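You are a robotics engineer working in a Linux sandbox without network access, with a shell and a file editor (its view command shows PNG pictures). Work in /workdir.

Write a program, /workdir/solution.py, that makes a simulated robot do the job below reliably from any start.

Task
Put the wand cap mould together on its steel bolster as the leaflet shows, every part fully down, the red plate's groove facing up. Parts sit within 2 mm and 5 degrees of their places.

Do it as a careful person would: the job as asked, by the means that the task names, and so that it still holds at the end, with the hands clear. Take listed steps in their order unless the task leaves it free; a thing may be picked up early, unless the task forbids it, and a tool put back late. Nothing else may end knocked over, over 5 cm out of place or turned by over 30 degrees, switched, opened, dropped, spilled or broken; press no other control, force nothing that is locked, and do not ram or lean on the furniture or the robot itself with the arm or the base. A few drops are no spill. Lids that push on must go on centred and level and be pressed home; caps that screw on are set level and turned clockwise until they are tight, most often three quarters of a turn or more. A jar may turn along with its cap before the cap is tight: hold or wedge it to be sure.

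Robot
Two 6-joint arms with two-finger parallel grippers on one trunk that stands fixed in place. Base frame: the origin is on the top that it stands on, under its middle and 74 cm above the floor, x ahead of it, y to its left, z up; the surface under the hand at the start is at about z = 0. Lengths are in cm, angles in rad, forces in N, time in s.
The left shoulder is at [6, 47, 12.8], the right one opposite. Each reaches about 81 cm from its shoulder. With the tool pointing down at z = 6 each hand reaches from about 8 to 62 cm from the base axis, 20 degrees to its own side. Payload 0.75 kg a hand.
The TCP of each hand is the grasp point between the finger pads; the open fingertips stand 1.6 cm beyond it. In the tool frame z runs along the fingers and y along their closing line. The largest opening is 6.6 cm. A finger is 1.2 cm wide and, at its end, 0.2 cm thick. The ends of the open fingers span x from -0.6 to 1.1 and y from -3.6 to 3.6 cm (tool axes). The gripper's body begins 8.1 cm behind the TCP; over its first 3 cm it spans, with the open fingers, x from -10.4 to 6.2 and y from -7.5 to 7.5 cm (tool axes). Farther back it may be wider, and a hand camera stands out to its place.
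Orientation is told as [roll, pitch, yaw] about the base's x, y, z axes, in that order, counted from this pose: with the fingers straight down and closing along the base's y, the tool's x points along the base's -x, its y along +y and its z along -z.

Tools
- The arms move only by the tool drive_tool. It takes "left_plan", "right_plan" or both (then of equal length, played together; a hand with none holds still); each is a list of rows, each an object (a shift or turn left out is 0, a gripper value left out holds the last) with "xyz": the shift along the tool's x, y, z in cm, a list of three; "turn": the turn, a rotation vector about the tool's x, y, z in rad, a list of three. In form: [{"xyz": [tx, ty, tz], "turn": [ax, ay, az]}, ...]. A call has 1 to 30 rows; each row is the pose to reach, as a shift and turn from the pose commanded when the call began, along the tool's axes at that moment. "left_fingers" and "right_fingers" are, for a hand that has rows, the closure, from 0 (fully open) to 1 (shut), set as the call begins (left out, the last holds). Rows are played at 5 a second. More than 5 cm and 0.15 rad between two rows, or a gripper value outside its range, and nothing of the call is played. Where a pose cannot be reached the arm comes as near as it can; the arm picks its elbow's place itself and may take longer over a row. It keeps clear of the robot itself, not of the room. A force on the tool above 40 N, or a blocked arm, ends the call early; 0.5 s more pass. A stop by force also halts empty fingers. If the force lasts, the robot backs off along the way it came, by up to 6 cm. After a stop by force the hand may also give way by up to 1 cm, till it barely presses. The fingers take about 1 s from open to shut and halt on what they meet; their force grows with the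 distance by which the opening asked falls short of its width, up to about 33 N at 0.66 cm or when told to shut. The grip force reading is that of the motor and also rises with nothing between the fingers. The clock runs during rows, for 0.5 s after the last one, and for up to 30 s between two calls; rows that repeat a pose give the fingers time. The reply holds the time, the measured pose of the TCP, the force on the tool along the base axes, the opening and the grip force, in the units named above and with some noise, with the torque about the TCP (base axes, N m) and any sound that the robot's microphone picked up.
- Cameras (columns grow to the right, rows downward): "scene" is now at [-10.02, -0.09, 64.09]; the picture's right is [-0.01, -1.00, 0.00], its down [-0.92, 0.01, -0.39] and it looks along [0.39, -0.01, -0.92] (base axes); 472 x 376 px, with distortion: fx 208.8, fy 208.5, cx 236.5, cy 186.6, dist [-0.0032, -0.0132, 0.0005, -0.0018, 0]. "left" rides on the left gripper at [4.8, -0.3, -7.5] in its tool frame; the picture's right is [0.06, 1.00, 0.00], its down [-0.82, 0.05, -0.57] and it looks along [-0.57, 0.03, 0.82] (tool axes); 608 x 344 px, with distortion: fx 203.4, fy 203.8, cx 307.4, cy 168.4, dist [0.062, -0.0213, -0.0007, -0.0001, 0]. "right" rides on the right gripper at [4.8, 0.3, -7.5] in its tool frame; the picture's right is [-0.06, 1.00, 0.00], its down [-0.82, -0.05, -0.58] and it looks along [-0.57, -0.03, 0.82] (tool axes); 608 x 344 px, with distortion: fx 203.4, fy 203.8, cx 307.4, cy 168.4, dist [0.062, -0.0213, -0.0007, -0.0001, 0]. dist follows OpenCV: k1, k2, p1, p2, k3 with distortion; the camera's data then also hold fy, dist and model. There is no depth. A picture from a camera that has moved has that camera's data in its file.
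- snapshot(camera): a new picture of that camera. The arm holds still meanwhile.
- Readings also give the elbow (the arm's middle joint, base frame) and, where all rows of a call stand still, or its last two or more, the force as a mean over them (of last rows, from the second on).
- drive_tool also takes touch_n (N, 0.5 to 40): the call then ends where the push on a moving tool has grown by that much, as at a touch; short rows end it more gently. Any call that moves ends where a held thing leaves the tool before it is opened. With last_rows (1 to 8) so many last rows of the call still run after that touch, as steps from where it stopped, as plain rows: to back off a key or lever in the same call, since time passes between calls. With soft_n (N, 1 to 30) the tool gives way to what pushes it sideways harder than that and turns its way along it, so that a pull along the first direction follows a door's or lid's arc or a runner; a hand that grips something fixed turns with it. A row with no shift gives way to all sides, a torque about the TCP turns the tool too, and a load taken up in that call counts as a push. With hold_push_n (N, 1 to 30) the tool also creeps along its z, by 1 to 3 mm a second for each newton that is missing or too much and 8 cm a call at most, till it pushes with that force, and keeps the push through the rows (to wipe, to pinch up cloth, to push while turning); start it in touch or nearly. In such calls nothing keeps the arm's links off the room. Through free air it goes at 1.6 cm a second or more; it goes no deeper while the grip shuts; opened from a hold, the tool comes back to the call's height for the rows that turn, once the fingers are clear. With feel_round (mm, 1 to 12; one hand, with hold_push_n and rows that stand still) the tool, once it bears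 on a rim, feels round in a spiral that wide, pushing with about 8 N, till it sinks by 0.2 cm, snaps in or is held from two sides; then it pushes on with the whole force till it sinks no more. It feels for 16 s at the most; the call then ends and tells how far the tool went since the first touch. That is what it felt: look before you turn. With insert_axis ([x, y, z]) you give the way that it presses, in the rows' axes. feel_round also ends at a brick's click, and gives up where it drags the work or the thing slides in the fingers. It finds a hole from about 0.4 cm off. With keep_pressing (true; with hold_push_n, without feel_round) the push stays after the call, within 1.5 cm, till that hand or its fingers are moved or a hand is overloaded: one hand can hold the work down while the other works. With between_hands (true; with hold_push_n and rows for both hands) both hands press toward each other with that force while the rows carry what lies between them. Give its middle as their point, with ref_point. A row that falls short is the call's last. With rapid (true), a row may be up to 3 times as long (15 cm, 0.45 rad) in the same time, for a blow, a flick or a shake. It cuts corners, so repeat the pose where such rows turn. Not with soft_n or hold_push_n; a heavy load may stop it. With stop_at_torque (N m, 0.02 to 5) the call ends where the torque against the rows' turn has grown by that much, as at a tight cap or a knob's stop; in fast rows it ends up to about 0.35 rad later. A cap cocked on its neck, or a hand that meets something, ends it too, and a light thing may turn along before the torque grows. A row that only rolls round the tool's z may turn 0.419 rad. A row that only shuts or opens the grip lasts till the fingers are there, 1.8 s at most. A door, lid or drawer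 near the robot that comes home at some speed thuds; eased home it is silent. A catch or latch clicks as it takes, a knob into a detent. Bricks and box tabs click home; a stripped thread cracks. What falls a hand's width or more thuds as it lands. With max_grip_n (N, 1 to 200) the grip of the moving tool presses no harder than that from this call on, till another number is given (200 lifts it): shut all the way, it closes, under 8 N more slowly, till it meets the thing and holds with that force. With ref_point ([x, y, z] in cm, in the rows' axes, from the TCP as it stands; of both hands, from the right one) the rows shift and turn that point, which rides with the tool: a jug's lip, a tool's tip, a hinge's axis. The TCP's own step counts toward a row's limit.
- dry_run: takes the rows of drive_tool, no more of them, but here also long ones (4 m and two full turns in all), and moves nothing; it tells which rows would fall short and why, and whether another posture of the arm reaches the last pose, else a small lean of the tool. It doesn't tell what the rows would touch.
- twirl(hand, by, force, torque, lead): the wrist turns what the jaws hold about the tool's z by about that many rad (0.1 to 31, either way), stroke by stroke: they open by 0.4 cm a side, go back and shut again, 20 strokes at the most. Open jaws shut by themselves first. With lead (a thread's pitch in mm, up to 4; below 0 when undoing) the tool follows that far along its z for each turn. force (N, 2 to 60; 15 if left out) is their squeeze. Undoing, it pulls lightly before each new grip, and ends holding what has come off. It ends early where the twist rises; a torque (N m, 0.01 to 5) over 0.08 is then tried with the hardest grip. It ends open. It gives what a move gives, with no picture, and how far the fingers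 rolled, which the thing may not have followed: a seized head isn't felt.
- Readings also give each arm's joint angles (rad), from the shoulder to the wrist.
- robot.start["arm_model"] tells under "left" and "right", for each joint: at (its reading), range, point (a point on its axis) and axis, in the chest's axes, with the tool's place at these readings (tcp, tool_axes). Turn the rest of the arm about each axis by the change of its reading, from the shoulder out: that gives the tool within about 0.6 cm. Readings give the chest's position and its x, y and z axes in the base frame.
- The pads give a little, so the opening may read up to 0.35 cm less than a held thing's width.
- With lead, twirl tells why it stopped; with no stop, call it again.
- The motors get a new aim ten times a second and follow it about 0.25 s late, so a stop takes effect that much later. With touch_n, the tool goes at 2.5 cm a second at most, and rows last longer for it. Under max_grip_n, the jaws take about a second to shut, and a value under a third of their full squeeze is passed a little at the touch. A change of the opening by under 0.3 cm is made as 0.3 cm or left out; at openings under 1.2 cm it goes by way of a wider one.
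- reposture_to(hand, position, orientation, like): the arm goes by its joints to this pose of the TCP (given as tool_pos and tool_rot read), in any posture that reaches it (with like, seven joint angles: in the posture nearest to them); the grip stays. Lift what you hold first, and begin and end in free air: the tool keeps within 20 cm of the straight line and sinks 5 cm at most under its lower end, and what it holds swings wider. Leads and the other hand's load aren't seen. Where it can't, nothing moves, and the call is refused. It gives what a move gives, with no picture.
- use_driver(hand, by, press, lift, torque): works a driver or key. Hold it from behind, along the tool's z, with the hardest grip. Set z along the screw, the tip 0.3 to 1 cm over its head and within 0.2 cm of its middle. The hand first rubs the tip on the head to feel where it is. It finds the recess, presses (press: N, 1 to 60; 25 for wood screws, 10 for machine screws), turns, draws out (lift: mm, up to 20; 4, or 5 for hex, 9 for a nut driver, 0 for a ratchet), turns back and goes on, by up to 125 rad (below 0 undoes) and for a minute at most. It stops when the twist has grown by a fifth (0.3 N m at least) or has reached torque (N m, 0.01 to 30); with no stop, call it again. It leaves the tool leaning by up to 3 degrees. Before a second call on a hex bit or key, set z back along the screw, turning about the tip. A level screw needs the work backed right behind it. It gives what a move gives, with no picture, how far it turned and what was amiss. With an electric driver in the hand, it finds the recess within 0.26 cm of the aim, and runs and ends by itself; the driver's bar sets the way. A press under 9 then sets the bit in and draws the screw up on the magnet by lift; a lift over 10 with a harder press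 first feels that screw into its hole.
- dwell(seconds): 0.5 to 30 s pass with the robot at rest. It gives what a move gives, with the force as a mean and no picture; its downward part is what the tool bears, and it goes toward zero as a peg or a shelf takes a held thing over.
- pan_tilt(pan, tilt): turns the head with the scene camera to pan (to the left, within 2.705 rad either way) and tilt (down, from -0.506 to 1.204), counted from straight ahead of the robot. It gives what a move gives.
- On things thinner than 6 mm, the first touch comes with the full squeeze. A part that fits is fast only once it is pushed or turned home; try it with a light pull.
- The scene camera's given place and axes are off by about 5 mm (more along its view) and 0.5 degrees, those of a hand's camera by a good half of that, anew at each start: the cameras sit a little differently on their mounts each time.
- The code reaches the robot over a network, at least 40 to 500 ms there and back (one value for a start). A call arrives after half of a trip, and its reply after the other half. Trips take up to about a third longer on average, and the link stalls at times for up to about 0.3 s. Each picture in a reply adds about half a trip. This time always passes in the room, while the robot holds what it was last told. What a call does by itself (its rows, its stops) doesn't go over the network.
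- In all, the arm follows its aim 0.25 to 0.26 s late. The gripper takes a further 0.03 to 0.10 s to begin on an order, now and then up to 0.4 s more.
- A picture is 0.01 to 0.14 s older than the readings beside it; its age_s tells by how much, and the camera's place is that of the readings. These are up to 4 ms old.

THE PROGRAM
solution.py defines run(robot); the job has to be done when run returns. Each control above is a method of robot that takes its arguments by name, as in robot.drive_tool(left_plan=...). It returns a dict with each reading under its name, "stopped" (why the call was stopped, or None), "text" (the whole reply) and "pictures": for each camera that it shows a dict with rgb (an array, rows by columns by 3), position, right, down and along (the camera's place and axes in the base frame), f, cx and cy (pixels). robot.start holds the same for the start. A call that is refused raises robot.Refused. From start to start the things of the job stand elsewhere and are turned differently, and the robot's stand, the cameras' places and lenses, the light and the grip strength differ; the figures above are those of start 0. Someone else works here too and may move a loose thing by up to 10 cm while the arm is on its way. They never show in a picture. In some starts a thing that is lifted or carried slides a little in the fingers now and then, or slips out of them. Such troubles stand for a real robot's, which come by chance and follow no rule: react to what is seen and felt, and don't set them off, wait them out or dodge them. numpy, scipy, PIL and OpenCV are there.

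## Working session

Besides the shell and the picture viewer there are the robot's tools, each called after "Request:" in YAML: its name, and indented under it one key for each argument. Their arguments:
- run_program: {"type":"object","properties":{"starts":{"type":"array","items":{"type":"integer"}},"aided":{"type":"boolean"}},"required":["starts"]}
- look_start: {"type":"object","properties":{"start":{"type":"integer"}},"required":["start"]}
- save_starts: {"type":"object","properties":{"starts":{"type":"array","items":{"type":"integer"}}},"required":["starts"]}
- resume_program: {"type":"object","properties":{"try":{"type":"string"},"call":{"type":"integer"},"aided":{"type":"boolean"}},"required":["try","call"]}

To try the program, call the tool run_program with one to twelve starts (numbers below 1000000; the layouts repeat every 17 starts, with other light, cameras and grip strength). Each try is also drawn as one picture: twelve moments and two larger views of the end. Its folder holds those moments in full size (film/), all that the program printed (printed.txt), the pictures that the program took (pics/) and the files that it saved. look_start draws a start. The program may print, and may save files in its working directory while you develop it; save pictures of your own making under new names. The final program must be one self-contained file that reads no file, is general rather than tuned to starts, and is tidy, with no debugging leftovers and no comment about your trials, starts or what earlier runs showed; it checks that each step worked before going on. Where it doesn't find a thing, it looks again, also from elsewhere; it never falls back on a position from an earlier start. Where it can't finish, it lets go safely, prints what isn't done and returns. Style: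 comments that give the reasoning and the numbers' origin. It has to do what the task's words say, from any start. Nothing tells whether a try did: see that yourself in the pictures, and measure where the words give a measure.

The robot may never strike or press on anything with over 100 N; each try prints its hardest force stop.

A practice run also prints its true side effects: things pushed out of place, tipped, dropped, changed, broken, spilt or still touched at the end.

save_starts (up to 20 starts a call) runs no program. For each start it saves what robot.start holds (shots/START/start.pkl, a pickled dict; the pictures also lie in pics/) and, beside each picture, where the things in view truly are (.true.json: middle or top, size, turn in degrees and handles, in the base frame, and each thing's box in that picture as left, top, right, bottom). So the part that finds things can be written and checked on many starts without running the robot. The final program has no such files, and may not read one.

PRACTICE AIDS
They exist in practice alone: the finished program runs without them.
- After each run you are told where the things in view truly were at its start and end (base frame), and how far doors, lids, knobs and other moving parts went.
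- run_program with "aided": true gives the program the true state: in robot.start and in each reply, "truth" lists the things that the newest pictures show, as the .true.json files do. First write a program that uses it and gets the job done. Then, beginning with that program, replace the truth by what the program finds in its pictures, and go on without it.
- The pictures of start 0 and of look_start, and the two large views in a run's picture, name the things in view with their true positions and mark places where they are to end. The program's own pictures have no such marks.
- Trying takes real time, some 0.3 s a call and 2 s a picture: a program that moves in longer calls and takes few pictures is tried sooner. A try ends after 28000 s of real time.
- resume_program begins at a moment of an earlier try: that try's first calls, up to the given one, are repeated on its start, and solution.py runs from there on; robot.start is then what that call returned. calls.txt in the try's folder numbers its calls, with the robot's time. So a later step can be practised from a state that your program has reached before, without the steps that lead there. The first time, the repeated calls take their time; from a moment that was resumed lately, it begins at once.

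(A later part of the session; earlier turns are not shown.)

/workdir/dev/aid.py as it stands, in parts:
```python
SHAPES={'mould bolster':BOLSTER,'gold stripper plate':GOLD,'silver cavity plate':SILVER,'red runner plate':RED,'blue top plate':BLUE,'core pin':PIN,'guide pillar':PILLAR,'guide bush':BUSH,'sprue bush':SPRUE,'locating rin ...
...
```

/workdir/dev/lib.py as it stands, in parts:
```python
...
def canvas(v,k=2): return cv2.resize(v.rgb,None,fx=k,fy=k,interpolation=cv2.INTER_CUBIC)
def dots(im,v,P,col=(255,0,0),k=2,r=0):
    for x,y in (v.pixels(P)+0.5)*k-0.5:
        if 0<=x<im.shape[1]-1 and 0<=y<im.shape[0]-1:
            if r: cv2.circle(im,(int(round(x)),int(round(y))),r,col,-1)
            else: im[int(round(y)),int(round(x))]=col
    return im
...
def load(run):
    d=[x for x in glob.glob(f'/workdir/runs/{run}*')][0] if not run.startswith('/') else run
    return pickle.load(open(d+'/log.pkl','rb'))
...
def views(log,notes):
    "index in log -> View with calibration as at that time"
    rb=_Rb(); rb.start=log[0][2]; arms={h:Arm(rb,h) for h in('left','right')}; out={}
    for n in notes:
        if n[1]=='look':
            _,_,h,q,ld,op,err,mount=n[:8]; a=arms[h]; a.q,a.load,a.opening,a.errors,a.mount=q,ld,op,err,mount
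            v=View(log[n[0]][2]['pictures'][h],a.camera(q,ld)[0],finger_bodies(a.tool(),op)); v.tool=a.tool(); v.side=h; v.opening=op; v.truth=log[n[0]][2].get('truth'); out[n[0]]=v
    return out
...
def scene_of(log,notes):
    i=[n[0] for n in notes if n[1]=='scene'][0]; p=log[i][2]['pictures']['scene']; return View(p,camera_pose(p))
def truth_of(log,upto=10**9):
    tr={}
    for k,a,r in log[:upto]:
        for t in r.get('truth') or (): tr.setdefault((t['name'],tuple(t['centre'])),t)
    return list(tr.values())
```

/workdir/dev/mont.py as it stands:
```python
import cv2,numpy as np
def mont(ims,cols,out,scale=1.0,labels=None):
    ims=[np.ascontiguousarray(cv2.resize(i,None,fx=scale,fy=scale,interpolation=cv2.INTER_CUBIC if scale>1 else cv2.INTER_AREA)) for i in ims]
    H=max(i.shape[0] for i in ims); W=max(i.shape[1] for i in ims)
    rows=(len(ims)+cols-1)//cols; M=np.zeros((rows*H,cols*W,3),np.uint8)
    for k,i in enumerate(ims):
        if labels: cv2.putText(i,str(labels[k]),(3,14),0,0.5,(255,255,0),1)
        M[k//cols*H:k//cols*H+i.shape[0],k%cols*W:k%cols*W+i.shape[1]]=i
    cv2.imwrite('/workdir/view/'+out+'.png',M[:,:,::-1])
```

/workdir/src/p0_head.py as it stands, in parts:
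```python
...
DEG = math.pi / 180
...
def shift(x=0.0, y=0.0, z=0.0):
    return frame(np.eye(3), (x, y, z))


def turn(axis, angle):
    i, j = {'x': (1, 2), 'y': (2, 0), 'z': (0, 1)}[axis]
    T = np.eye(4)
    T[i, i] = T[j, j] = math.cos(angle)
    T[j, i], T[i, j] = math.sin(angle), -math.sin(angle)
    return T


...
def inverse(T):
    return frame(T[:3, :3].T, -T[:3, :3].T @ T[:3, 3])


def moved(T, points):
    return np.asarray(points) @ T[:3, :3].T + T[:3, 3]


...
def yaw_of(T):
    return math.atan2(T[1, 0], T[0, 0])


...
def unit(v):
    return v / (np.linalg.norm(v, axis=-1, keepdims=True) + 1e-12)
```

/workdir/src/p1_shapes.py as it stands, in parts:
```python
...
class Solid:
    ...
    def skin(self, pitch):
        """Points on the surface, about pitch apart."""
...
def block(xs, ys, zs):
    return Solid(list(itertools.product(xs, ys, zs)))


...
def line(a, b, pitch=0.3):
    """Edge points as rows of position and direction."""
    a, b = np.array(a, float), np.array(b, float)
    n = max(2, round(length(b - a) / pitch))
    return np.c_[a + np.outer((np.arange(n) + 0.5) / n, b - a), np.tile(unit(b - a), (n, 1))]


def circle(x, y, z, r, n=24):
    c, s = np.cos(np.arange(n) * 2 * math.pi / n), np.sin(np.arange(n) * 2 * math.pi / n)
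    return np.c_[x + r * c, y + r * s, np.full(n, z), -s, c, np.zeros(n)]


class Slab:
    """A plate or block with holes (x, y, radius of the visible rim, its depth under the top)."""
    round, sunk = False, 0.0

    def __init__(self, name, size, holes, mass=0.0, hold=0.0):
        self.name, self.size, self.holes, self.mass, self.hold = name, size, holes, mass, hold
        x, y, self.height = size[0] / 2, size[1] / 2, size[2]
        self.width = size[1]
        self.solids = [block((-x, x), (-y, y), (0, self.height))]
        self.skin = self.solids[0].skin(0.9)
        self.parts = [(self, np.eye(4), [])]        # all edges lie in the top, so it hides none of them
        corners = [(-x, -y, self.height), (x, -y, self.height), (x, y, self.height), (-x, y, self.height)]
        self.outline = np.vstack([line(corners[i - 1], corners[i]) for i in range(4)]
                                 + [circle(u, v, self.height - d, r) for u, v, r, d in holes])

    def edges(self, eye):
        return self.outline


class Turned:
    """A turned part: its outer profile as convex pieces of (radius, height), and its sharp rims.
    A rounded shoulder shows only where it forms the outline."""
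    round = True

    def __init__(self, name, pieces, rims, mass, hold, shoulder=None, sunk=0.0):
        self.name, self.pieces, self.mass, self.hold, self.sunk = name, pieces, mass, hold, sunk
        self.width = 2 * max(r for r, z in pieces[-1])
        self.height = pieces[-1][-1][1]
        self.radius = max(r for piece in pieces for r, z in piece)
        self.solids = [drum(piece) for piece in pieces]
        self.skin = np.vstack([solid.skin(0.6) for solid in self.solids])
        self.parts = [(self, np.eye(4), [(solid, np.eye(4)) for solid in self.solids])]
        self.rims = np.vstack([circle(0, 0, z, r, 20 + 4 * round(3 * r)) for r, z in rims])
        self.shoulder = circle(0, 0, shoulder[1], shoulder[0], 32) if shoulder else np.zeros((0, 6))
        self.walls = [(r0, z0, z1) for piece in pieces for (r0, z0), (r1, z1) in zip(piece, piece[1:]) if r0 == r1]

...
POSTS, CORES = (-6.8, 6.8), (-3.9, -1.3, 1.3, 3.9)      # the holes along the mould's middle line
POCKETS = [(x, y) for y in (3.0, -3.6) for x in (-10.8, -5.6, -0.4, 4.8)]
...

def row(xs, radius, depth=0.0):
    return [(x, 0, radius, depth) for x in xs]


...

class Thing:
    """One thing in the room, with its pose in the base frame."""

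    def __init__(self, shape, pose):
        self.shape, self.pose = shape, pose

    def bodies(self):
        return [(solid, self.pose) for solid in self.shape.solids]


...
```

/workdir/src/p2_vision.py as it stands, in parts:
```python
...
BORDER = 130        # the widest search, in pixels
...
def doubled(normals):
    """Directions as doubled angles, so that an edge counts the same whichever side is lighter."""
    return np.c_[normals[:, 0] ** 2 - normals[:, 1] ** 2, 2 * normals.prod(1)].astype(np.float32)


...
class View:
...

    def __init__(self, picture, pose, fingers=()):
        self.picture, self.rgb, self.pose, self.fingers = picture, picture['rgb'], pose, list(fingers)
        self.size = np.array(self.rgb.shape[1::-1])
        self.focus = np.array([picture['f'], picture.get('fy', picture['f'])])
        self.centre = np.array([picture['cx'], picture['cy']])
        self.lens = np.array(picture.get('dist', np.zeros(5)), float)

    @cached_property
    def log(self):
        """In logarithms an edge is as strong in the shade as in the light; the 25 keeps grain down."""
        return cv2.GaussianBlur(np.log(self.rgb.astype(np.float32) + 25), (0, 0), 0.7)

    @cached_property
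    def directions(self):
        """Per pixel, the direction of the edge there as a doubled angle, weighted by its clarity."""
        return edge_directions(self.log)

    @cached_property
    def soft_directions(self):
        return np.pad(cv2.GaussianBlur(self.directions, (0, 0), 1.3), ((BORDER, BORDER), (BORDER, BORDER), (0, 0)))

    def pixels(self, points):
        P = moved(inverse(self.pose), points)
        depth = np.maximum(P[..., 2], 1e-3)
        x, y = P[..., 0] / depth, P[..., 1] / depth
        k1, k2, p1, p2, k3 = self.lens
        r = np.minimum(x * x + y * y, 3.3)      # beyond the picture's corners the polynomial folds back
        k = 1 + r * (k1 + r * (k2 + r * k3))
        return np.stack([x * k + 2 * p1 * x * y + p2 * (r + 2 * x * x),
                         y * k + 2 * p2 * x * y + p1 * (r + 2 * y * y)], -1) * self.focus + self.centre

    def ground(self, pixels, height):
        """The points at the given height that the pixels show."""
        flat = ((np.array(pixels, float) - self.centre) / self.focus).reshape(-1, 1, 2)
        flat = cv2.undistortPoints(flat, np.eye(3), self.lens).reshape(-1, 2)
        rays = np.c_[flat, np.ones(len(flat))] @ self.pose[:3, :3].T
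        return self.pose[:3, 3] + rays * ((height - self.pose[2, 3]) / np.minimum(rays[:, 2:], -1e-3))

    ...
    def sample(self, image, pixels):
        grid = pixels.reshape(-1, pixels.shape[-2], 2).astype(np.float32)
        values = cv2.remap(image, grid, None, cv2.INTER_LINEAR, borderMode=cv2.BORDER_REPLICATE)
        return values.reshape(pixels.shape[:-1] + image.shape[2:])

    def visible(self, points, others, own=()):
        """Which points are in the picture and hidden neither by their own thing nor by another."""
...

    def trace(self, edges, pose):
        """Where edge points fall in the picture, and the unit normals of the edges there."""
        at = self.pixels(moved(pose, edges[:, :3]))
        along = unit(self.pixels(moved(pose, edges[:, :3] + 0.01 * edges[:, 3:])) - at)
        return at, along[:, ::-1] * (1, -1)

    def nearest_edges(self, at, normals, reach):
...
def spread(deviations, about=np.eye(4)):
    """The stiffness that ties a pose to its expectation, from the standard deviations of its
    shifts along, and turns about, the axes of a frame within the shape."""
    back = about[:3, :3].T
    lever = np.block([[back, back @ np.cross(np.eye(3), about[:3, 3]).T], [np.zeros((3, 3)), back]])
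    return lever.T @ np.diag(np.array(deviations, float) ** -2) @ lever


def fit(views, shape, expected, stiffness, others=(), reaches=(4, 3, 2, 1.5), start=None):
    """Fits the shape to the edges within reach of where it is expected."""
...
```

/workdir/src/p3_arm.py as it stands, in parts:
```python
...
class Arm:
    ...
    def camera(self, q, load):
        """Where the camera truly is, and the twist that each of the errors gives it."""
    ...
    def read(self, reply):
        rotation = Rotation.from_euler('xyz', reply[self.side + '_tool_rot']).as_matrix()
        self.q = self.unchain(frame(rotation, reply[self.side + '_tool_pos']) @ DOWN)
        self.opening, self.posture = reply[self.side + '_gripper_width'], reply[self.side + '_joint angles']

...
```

```bash
cd /workdir && python - <<'E'
s=open('src/p1_shapes.py').read()
a=s.index('class Slab:'); b=s.index('class Turned:')
s=s[:a]+'''class Slab:
    """A plate or block with holes (x, y, radius of the visible rim, its depth under the top)."""
    round, sunk = False, 0.0

    def __init__(self, name, tone, size, holes=(), mass=0.0, hold=0.0):
        self.name, self.tone, self.size, self.mass, self.hold = name, tone, size, mass, hold
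        x, y, self.height = size[0] / 2, size[1] / 2, size[2]
        self.width = size[1]
        self.solids = [block((-x, x), (-y, y), (0, self.height))]
        self.skin = self.solids[0].skin(0.9)
        self.parts = [(self, np.eye(4), [])]        # all edges lie in the top, so it hides none of them
        corners = [(-x, -y, self.height), (x, -y, self.height), (x, y, self.height), (-x, y, self.height)]
        self.outline = np.vstack([line(corners[i - 1], corners[i]) for i in range(4)]
                                 + [circle(u, v, self.height - d, r, 16) for u, v, r, d in holes])
        self.face = np.array([(u * x, v * y, self.height) for u in np.linspace(-0.85, 0.85, 8) for v in (-0.7, 0.7)])

    def edges(self, eye):
        return self.outline


'''+s[b:]
s=s.replace('''    def __init__(self, name, pieces, rims, mass, hold, shoulder=None, sunk=0.0):
        self.name, self.pieces, self.mass, self.hold, self.sunk = name, pieces, mass, hold, sunk
''','''    def __init__(self, name, tone, pieces, rims, mass, hold, shoulder=None, sunk=0.0):
        self.name, self.tone, self.mass, self.hold, self.sunk = name, tone, mass, hold, sunk
''')
a=s.index("def row(xs"); b=s.index("class Thing")
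s=s[:a]+'''def row(xs, radius, depth=0.1):
    return [(x, 0, radius, depth) for x in xs]


# A tone is a surface's brightness, red against green and blue against green, as logarithms and
# less those of the mat; so taken, they hardly change with the light or the camera.
STEEL, BRASS, BLACK = (0.35, 0.42, 0.14), (-0.1, 0.6, -0.5), (-0.55, 0.36, 0.2)
BOLSTER = Slab('bolster', (0.1, 0.43, 0.18), (19, 8.4, 2.4), row(POSTS, 0.85) + row(CORES, 1.05))
GOLD = Slab('gold plate', (-0.1, 0.68, -0.83), (16.6, 5.4, 1.0), row(POSTS, 0.66) + row(CORES, 0.84), 0.2, 0.95)
SILVER = Slab('silver plate', STEEL, (16.6, 5.4, 2.2), row(POSTS, 0.89) + row(CORES, 0.87), 0.4, 1.4)
RED = Slab('red plate', (-0.7, 1.62, 0.03), (16.6, 5.4, 1.0), row(POSTS, 0.66), 0.2, 0.95)
BLUE = Slab('blue plate', (-0.42, -0.26, 0.69), (16.6, 5.4, 1.4), row(POSTS, 0.66) + row([0], 0.57), 0.3, 1.05)
RACK = Slab('rack', (0.68, 0.48, 0.09), (29, 13, 1.4),
            [(x, y, 1.06 if y < 0 else 0.95, 0) for x, y in POCKETS] + [(10.1, -3.6, 0.62, 0)])
BOARD = Slab('board', (0.0, 0.8, -0.25), (33, 18, 1.6))
LEAFLET = Slab('leaflet', (0.6, 0.47, 0.12), (42, 29.7, 0.3))
PIN = Turned('core pin', STEEL, [[(1, 0), (1, 1.55)], [(0.8, 1.55), (0.8, 4.3), (0.62, 4.5)]],
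             [(1, 0.05), (1, 1.55), (0.8, 1.56), (0.8, 4.3), (0.62, 4.5)], 0.08, 3.3)
PILLAR = Turned('guide pillar', STEEL, [[(0.8, 0), (0.8, 1.45)], [(0.6, 1.45), (0.6, 6.5), (0.39, 7)]],
                [(0.8, 0.05), (0.8, 1.45), (0.6, 1.46), (0.39, 7)], 0.07, 5.3, shoulder=(0.6, 6.5))
BUSH = Turned('guide bush', BRASS, [[(0.85, 0), (0.85, 2.14)]],
              [(0.63, 0.01), (0.85, 0.05), (0.85, 2.13), (0.63, 2.13)], 0.02, 1.8, sunk=2.2)
SPRUE = Turned('sprue bush', BLACK, [[(0.5, 0), (0.5, 1.3)], [(1.18, 1.3), (1.18, 2.75)]],
               [(0.5, 0.01), (1.18, 1.3), (1.18, 2.73)], 0.06, 2.25)
RING = Turned('locating ring', STEEL, [[(2.3, 0), (2.3, 1.05)]], [(2.3, 0.05), (2.27, 1.04), (1.24, 1.04)], 0.1, 0.95)


'''+s[b:]
open('src/p1_shapes.py','w').write(s)

s=open('src/p2_vision.py').read()
s=s.replace('''    def pixels(self, points):''','''    @cached_property
    def tones(self):
        """The tone of each pixel.  The mat is told by its green."""
        L = np.log(cv2.GaussianBlur(self.rgb.astype(np.float32), (0, 0), 0.7) + 5)
        tones = np.dstack([L.mean(2), L[..., 0] - L[..., 1], L[..., 2] - L[..., 1]])
        green = (tones[..., 0] > 3.5) & (tones[..., 1] < -0.25) & (np.abs(tones[..., 2] + 0.22) < 0.2)
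        return tones - (np.median(tones[green], axis=0) if green.mean() > 0.01 else np.float32([4.7, -0.46, -0.17]))

    def likeness(self, tone):
        """How like the tone each pixel is, from 0 to 1.  Strong colours scatter more."""
        scatter = np.float32([0.4] + [0.08 + 0.2 * math.hypot(tone[1] - 0.44, tone[2] - 0.14)] * 2)
        return np.exp(-0.5 * (((self.tones - np.float32(tone)) / scatter) ** 2).sum(2))

    def silhouette(self, bodies):
        mask = np.zeros(self.rgb.shape[:2], np.uint8)
        for solid, pose in bodies:
            corners = moved(pose, solid.corners)
            if moved(inverse(self.pose), corners)[:, 2].min() > 1:
                cv2.fillConvexPoly(mask, cv2.convexHull(self.pixels(corners).round().astype(np.int32)), 1)
        return mask > 0

    def pixels(self, points):''')
s=s.replace('''        at = self.pixels(moved(pose, edges[:, :3]))
        along = unit(self.pixels(moved(pose, edges[:, :3] + 0.01 * edges[:, 3:])) - at)
        return at, along[:, ::-1] * (1, -1)
''','''        at = self.pixels(moved(pose, edges[:, :3]) + offsets)
        along = unit(self.pixels(moved(pose, edges[:, :3] + 0.01 * edges[:, 3:]) + offsets) - at)
        return at, along[..., ::-1] * (1, -1)
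''').replace("def trace(self, edges, pose):","def trace(self, edges, pose, offsets=0):")
s=s.replace("    return np.c_[normals[:, 0] ** 2 - normals[:, 1] ** 2, 2 * normals.prod(1)].astype(np.float32)",
"    return np.stack([normals[..., 0] ** 2 - normals[..., 1] ** 2, 2 * normals.prod(-1)], -1).astype(np.float32)")
s=s.rstrip()+'''


def scan(view, shape, likeness, attitude, yaws):
    """The place and yaw, anywhere on the table, at which a slab best matches in colour and edges."""
    places = np.array(list(itertools.product(np.arange(2, 66, 0.5), np.arange(-58, 58, 0.5), [0])))

    def colour(pose, places):
        return view.sample(likeness, view.pixels(moved(pose, shape.face) + places[:, None])).mean(1)

    near = cv2.dilate(cv2.blur(likeness, (3, 3)), np.ones((13, 13), np.uint8))
    middles = view.sample(near, view.pixels(moved(attitude, (0, 0, shape.height)) + places[:, None]))[:, 0]
    places = places[middles >= 0.5 * middles.max()]
    best = 0.0, np.eye(4)
    for pose in (turn('z', yaw) @ attitude for yaw in yaws):
        colours = colour(pose, places)
        few = np.argsort(-colours)[:150]
        at, normals = view.trace(shape.outline[::len(shape.outline) // 90], pose, places[few, None])
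        scores = colours[few] + (view.sample(view.soft_directions, at + BORDER) * doubled(normals)).sum(2).mean(1)
        best = max(best, (scores.max(), shift(*places[few[scores.argmax()]]) @ pose), key=lambda option: option[0])
    return best


'''
open('src/p2_vision.py','w').write(s)
E
cat > dev/an14.py <<'E'
exec(open('/workdir/dev/lib.py').read())
exec(open('/workdir/dev/aid.py').read().split('def aided_survey')[0])
ims=[];lab=[]
LEAN=turn('x',59*DEG)@shift(y=14.85)
for run in sys.argv[1:]:
    log,notes=load(run); v=scene_of(log,notes); tr=truth_of(log); im=canvas(v,2); taken=np.zeros(v.rgb.shape[:2],bool); out=[]; t0=time.process_time()
    for sh in(LEAFLET,RACK,BOLSTER,RED,GOLD,BLUE,SILVER,BOARD):
        like=v.likeness(sh.tone); like[taken]=0.5*(sh is BOARD)
        att=shift(z=0.8)@LEAN if sh is LEAFLET else shift(z=0.8 if sh.mass else -0.5 if sh is BOARD else 0)
        sc,P=scan(v,sh,like,att,np.arange(-120,-59,2)*DEG if sh is LEAFLET else np.arange(-180,0,3)*DEG)
        f=fit([v],sh,P,spread([1,1,0.01,0.001,0.001,0.05]),[],(2,1.5,1.5)); P=f.pose
        taken|=v.silhouette([(sh.solids[0],P)]); dots(im,v,moved(P,sh.outline[:,:3]))
        t=[t for t in tr if SHAPES.get(t['name'],LEAFLET if 'leaflet' in t['name'] else None) is sh][0]
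        c=(P@inverse(att)@shift(y=9.6))[:2,3] if sh is LEAFLET else P[:2,3]
        out.append('%s %.2f/%.2f (%.1f %.1f %.0f)'%(sh.name[:4],sc,f.support,*(c-t['centre'][:2]),(yaw_of(P)/DEG-t['yaw']+90)%180-90))
    print(run[4:],' '.join(out),'%.1fs'%(time.process_time()-t0)); ims.append(im[:560,60:-60]); lab.append(run)
mont(ims[:4],2,'a',1,lab)
E
python dev/an14.py 016_start26 016_start29 016_start30 013_start0 016_start22 016_start24 016_start28 015_start1 015_start10
```

```text
start26 leaf 1.09/0.31 (19.4 30.5 -16) rack 1.54/0.72 (0.6 -0.6 -0) bols 1.60/0.98 (0.4 -0.5 0) red  1.47/0.94 (0.9 -0.1 0) gold 1.43/0.97 (0.9 -0.1 0) blue 1.58/0.90 (0.9 -0.2 -0) silv 1.43/0.96 (0.6 -0.5 -4) boar 1.18/0.68 (0.3 -0.5 -0) 8.4s
start29 leaf 1.08/0.38 (8.6 -0.8 1) rack 1.54/0.87 (0.1 1.7 0) bols 1.58/0.96 (-0.0 1.3 1) red  1.47/0.70 (0.0 1.6 -0) gold 1.50/0.90 (0.3 1.6 1) blue 1.64/0.90 (0.3 1.4 0) silv 1.27/0.76 (-0.4 1.1 2) boar 1.18/0.51 (0.2 1.1 -2) 6.6s
start30 leaf 1.22/0.44 (25.9 -45.8 -1) rack 1.61/0.91 (-0.1 -0.4 -0) bols 1.58/0.98 (0.1 -0.7 0) red  1.54/0.92 (0.6 -0.7 -0) gold 1.52/0.97 (0.8 -0.6 -0) blue 1.61/0.95 (0.7 -0.7 -0) silv 1.52/1.00 (0.7 -0.7 -0) boar 1.18/0.75 (1.4 -1.3 -0) 7.2s
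start0 leaf 1.09/0.36 (5.2 1.4 -1) rack 1.57/0.83 (0.6 -0.2 -0) bols 1.55/0.98 (0.8 0.1 0) red  1.47/0.80 (1.8 1.0 -1) gold 1.40/0.90 (1.7 0.9 -1) blue 1.58/0.73 (1.6 0.6 -0) silv 1.47/0.99 (0.3 0.2 -1) boar 1.26/0.66 (1.4 0.4 -3) 6.3s
start22 leaf 1.07/0.38 (4.5 0.8 -1) rack 1.56/0.67 (0.4 -0.6 0) bols 1.52/0.99 (0.4 -0.4 1) red  1.44/0.93 (1.1 0.2 -0) gold 1.41/0.98 (1.0 0.1 -0) blue 1.57/0.93 (1.0 -0.0 -0) silv 1.35/0.92 (1.0 -0.1 -0) boar 1.15/0.83 (1.5 -0.6 0) 7.1s
start24 leaf 1.11/0.42 (7.2 1.8 1) rack 1.58/0.86 (-0.3 0.0 0) bols 1.57/0.97 (-0.5 -0.1 1) red  1.54/0.65 (-0.2 -0.0 -1) gold 1.49/0.95 (-0.0 0.1 0) blue 1.63/0.94 (-0.0 -0.1 -0) silv 1.41/0.95 (0.0 -0.0 0) boar 1.16/0.69 (0.6 -0.4 1) 6.0s
start28 leaf 1.08/0.30 (6.3 -0.3 -7) rack 1.52/0.85 (0.4 0.9 -0) bols 1.54/0.98 (0.5 0.7 -0) red  1.53/0.78 (1.5 1.2 -0) gold 1.48/0.92 (1.4 1.1 0) blue 1.58/0.96 (1.4 0.8 -0) silv 1.29/0.97 (1.2 0.7 0) boar 1.16/0.80 (1.7 0.6 0) 6.4s
start1 leaf 1.12/0.46 (5.0 1.0 -3) rack 1.55/0.86 (0.0 -0.5 -1) bols 1.53/0.98 (0.4 -0.2 -1) red  1.39/0.93 (1.7 1.2 -0) gold 1.42/0.92 (1.5 0.9 -1) blue 1.55/0.77 (1.1 0.5 -0) silv 1.33/0.96 (1.3 0.3 -0) boar 1.05/0.51 (2.2 -0.1 2) 6.6s
start10 leaf 1.09/0.41 (3.4 1.2 -1) rack 1.53/0.86 (-0.3 -0.1 0) bols 1.59/0.95 (-0.4 -0.1 0) red  1.51/0.66 (-0.2 0.0 -1) gold 1.43/0.98 (0.1 0.1 -0) blue 1.62/0.89 (0.1 -0.0 -0) silv 1.41/0.99 (0.1 0.0 0) boar 1.18/0.74 (0.6 -0.4 0) 6.4s
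```

View /workdir/view/a.png

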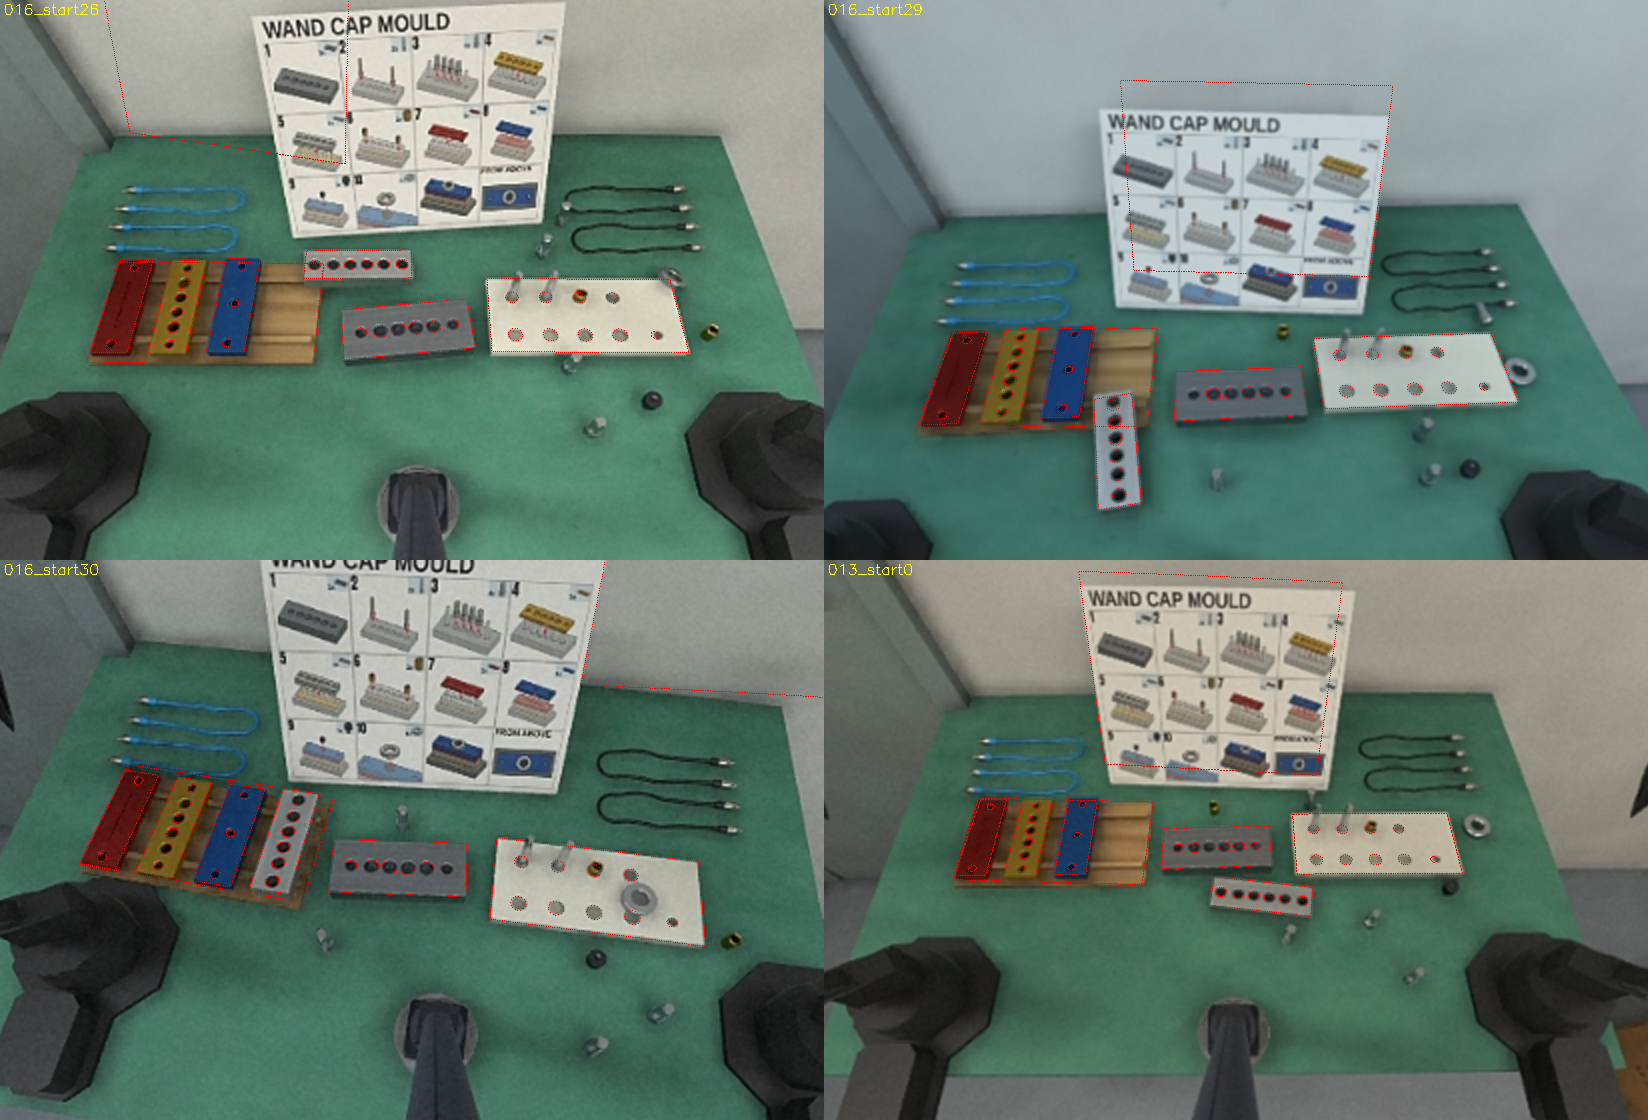

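```bash
cd /workdir && python - <<'E'
s=open('src/p1_shapes.py').read()
s=s.replace('''        self.face = np.array([(u * x, v * y, self.height) for u in np.linspace(-0.85, 0.85, 8) for v in (-0.7, 0.7)])
''','''        round_about = np.array([(u, v) for u in (-1, -0.6, -0.2, 0.2, 0.6, 1) for v in (-1, -0.5, 0, 0.5, 1)
                                if max(abs(u), abs(v)) == 1])
        self.inner, self.outer = (np.c_[round_about * (x + d, y + d), np.full(len(round_about), self.height)] for d in (-0.8, 0.9))
''')
open('src/p1_shapes.py','w').write(s)
s=open('src/p2_vision.py').read()
s=s.replace('''    def colour(pose, places):
        return view.sample(likeness, view.pixels(moved(pose, shape.face) + places[:, None])).mean(1)
''','''    def colour(points, places):
        return view.sample(likeness, view.pixels(points + places[:, None])).mean(1)
''')
s=s.replace("        colours = colour(pose, places)\n","        colours = colour(moved(pose, shape.inner), places) - 0.7 * colour(moved(pose, shape.outer), places)\n")
open('src/p2_vision.py','w').write(s)
E
sed -i 's/else np.arange(-180,0,3)\*DEG/else np.arange(-180,180 if sh is RACK else 0,3)*DEG/' dev/an14.py
python dev/an14.py 016_start26 016_start29 016_start30 013_start0 016_start22 016_start24 016_start28 015_start1 015_start10
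cat > /tmp/a.py <<'E'
exec(open('/workdir/dev/lib.py').read())
log,notes=load('016_start28'); V=views(log,notes); s=[n[0] for n in notes if n[1]=='sweep'][0]; ks=[k for k in V if k>s]
ims=[]
for k in ks[:2]:
    v=V[k]; im=v.rgb.copy(); u,w=np.meshgrid(np.arange(4,604,4),np.arange(4,340,4)); px=np.c_[u.ravel(),w.ravel()]
    P=v.ground(px,0); hid=~v.visible(P,[]); im[px[hid,1],px[hid,0]]=(255,0,0); ims.append(cv2.resize(im,None,fx=1.5,fy=1.5,interpolation=cv2.INTER_NEAREST))
mont(ims,2,'a',1,['',''])
E
python /tmp/a.py
```

```text
start26 leaf 1.26/0.84 (0.5 -0.5 0) rack 1.53/0.74 (0.5 -0.6 -0) bols 1.60/0.98 (0.4 -0.5 0) red  1.45/0.94 (0.9 -0.1 0) gold 1.36/0.97 (0.9 -0.1 0) blue 1.55/0.90 (0.9 -0.2 -0) silv 1.34/0.96 (0.6 -0.5 -4) boar 1.12/0.80 (0.1 -0.5 1) 12.4s
start29 leaf 1.35/0.85 (-0.6 1.5 1) rack 1.55/0.87 (0.1 1.7 0) bols 1.57/0.96 (-0.0 1.3 1) red  1.46/0.70 (0.0 1.6 -0) gold 1.39/0.90 (0.3 1.6 1) blue 1.63/0.90 (0.3 1.4 0) silv 1.19/0.76 (-0.4 1.1 2) boar 1.14/0.79 (-0.7 1.1 1) 12.3s
start30 leaf 1.07/0.77 (-0.3 -0.3 0) rack 1.62/0.91 (-0.1 -0.4 -0) bols 1.56/0.98 (0.1 -0.7 0) red  1.52/0.92 (0.6 -0.7 -0) gold 1.43/0.97 (0.8 -0.6 -0) blue 1.60/0.95 (0.7 -0.7 -0) silv 1.43/1.00 (0.7 -0.7 -0) boar 1.11/0.82 (0.2 -1.2 -1) 12.6s
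start0 leaf 1.24/0.86 (0.7 0.0 1) rack 1.59/0.83 (0.6 -0.2 -0) bols 1.55/0.98 (0.8 0.1 0) red  1.43/0.79 (1.0 1.1 -1) gold 1.24/0.90 (1.7 0.9 -1) blue 1.52/0.73 (1.6 0.6 -0) silv 1.42/0.99 (0.3 0.2 -1) boar 1.16/0.76 (0.8 0.4 -0) 8.6s
start22 leaf 1.19/0.71 (0.6 -0.5 -1) rack 1.56/0.67 (0.4 -0.6 0) bols 1.52/0.99 (0.4 -0.4 1) red  1.45/0.93 (1.1 0.2 -0) gold 1.31/0.98 (1.0 0.1 -0) blue 1.53/0.93 (1.0 -0.0 -0) silv 1.23/0.92 (1.0 -0.1 -0) boar 1.03/0.73 (-0.0 -0.6 1) 8.9s
start24 leaf 1.31/0.99 (-0.9 0.1 1) rack 1.60/0.86 (-0.3 0.0 0) bols 1.54/0.98 (-0.5 -0.1 1) red  1.54/0.65 (-0.2 -0.0 -1) gold 1.41/0.95 (-0.0 0.1 0) blue 1.59/0.94 (-0.0 -0.1 -0) silv 1.34/0.95 (0.0 -0.0 0) boar 1.05/0.78 (-0.9 -0.4 0) 8.3s
start28 leaf 1.29/0.87 (0.6 0.6 -1) rack 1.56/0.85 (0.4 0.9 -0) bols 1.53/0.98 (0.5 0.7 -0) red  1.50/0.78 (1.5 1.2 -0) gold 1.38/0.92 (1.4 1.1 0) blue 1.55/0.96 (1.4 0.8 -0) silv 1.20/0.97 (1.2 0.7 0) boar 1.01/0.78 (1.8 0.6 0) 8.6s
start1 leaf 1.16/0.69 (0.5 -0.1 0) rack 1.54/0.86 (0.0 -0.5 -1) bols 1.53/0.98 (0.4 -0.2 -1) red  1.38/0.89 (1.7 1.2 -1) gold 1.28/0.92 (1.5 0.9 -1) blue 1.50/0.87 (1.3 0.5 -0) silv 1.23/0.96 (1.3 0.3 -0) boar 0.95/0.65 (1.7 0.8 -0) 11.0s
start10 leaf 1.31/0.94 (-0.6 -0.1 1) rack 1.59/0.86 (-0.3 -0.1 0) bols 1.57/0.95 (-0.4 -0.1 0) red  1.51/0.66 (-0.2 0.0 -1) gold 1.35/0.98 (0.1 0.1 -0) blue 1.57/0.89 (0.1 -0.0 -0) silv 1.34/0.99 (0.1 0.0 0) boar 1.04/0.73 (0.4 -0.4 1) 8.1s
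```

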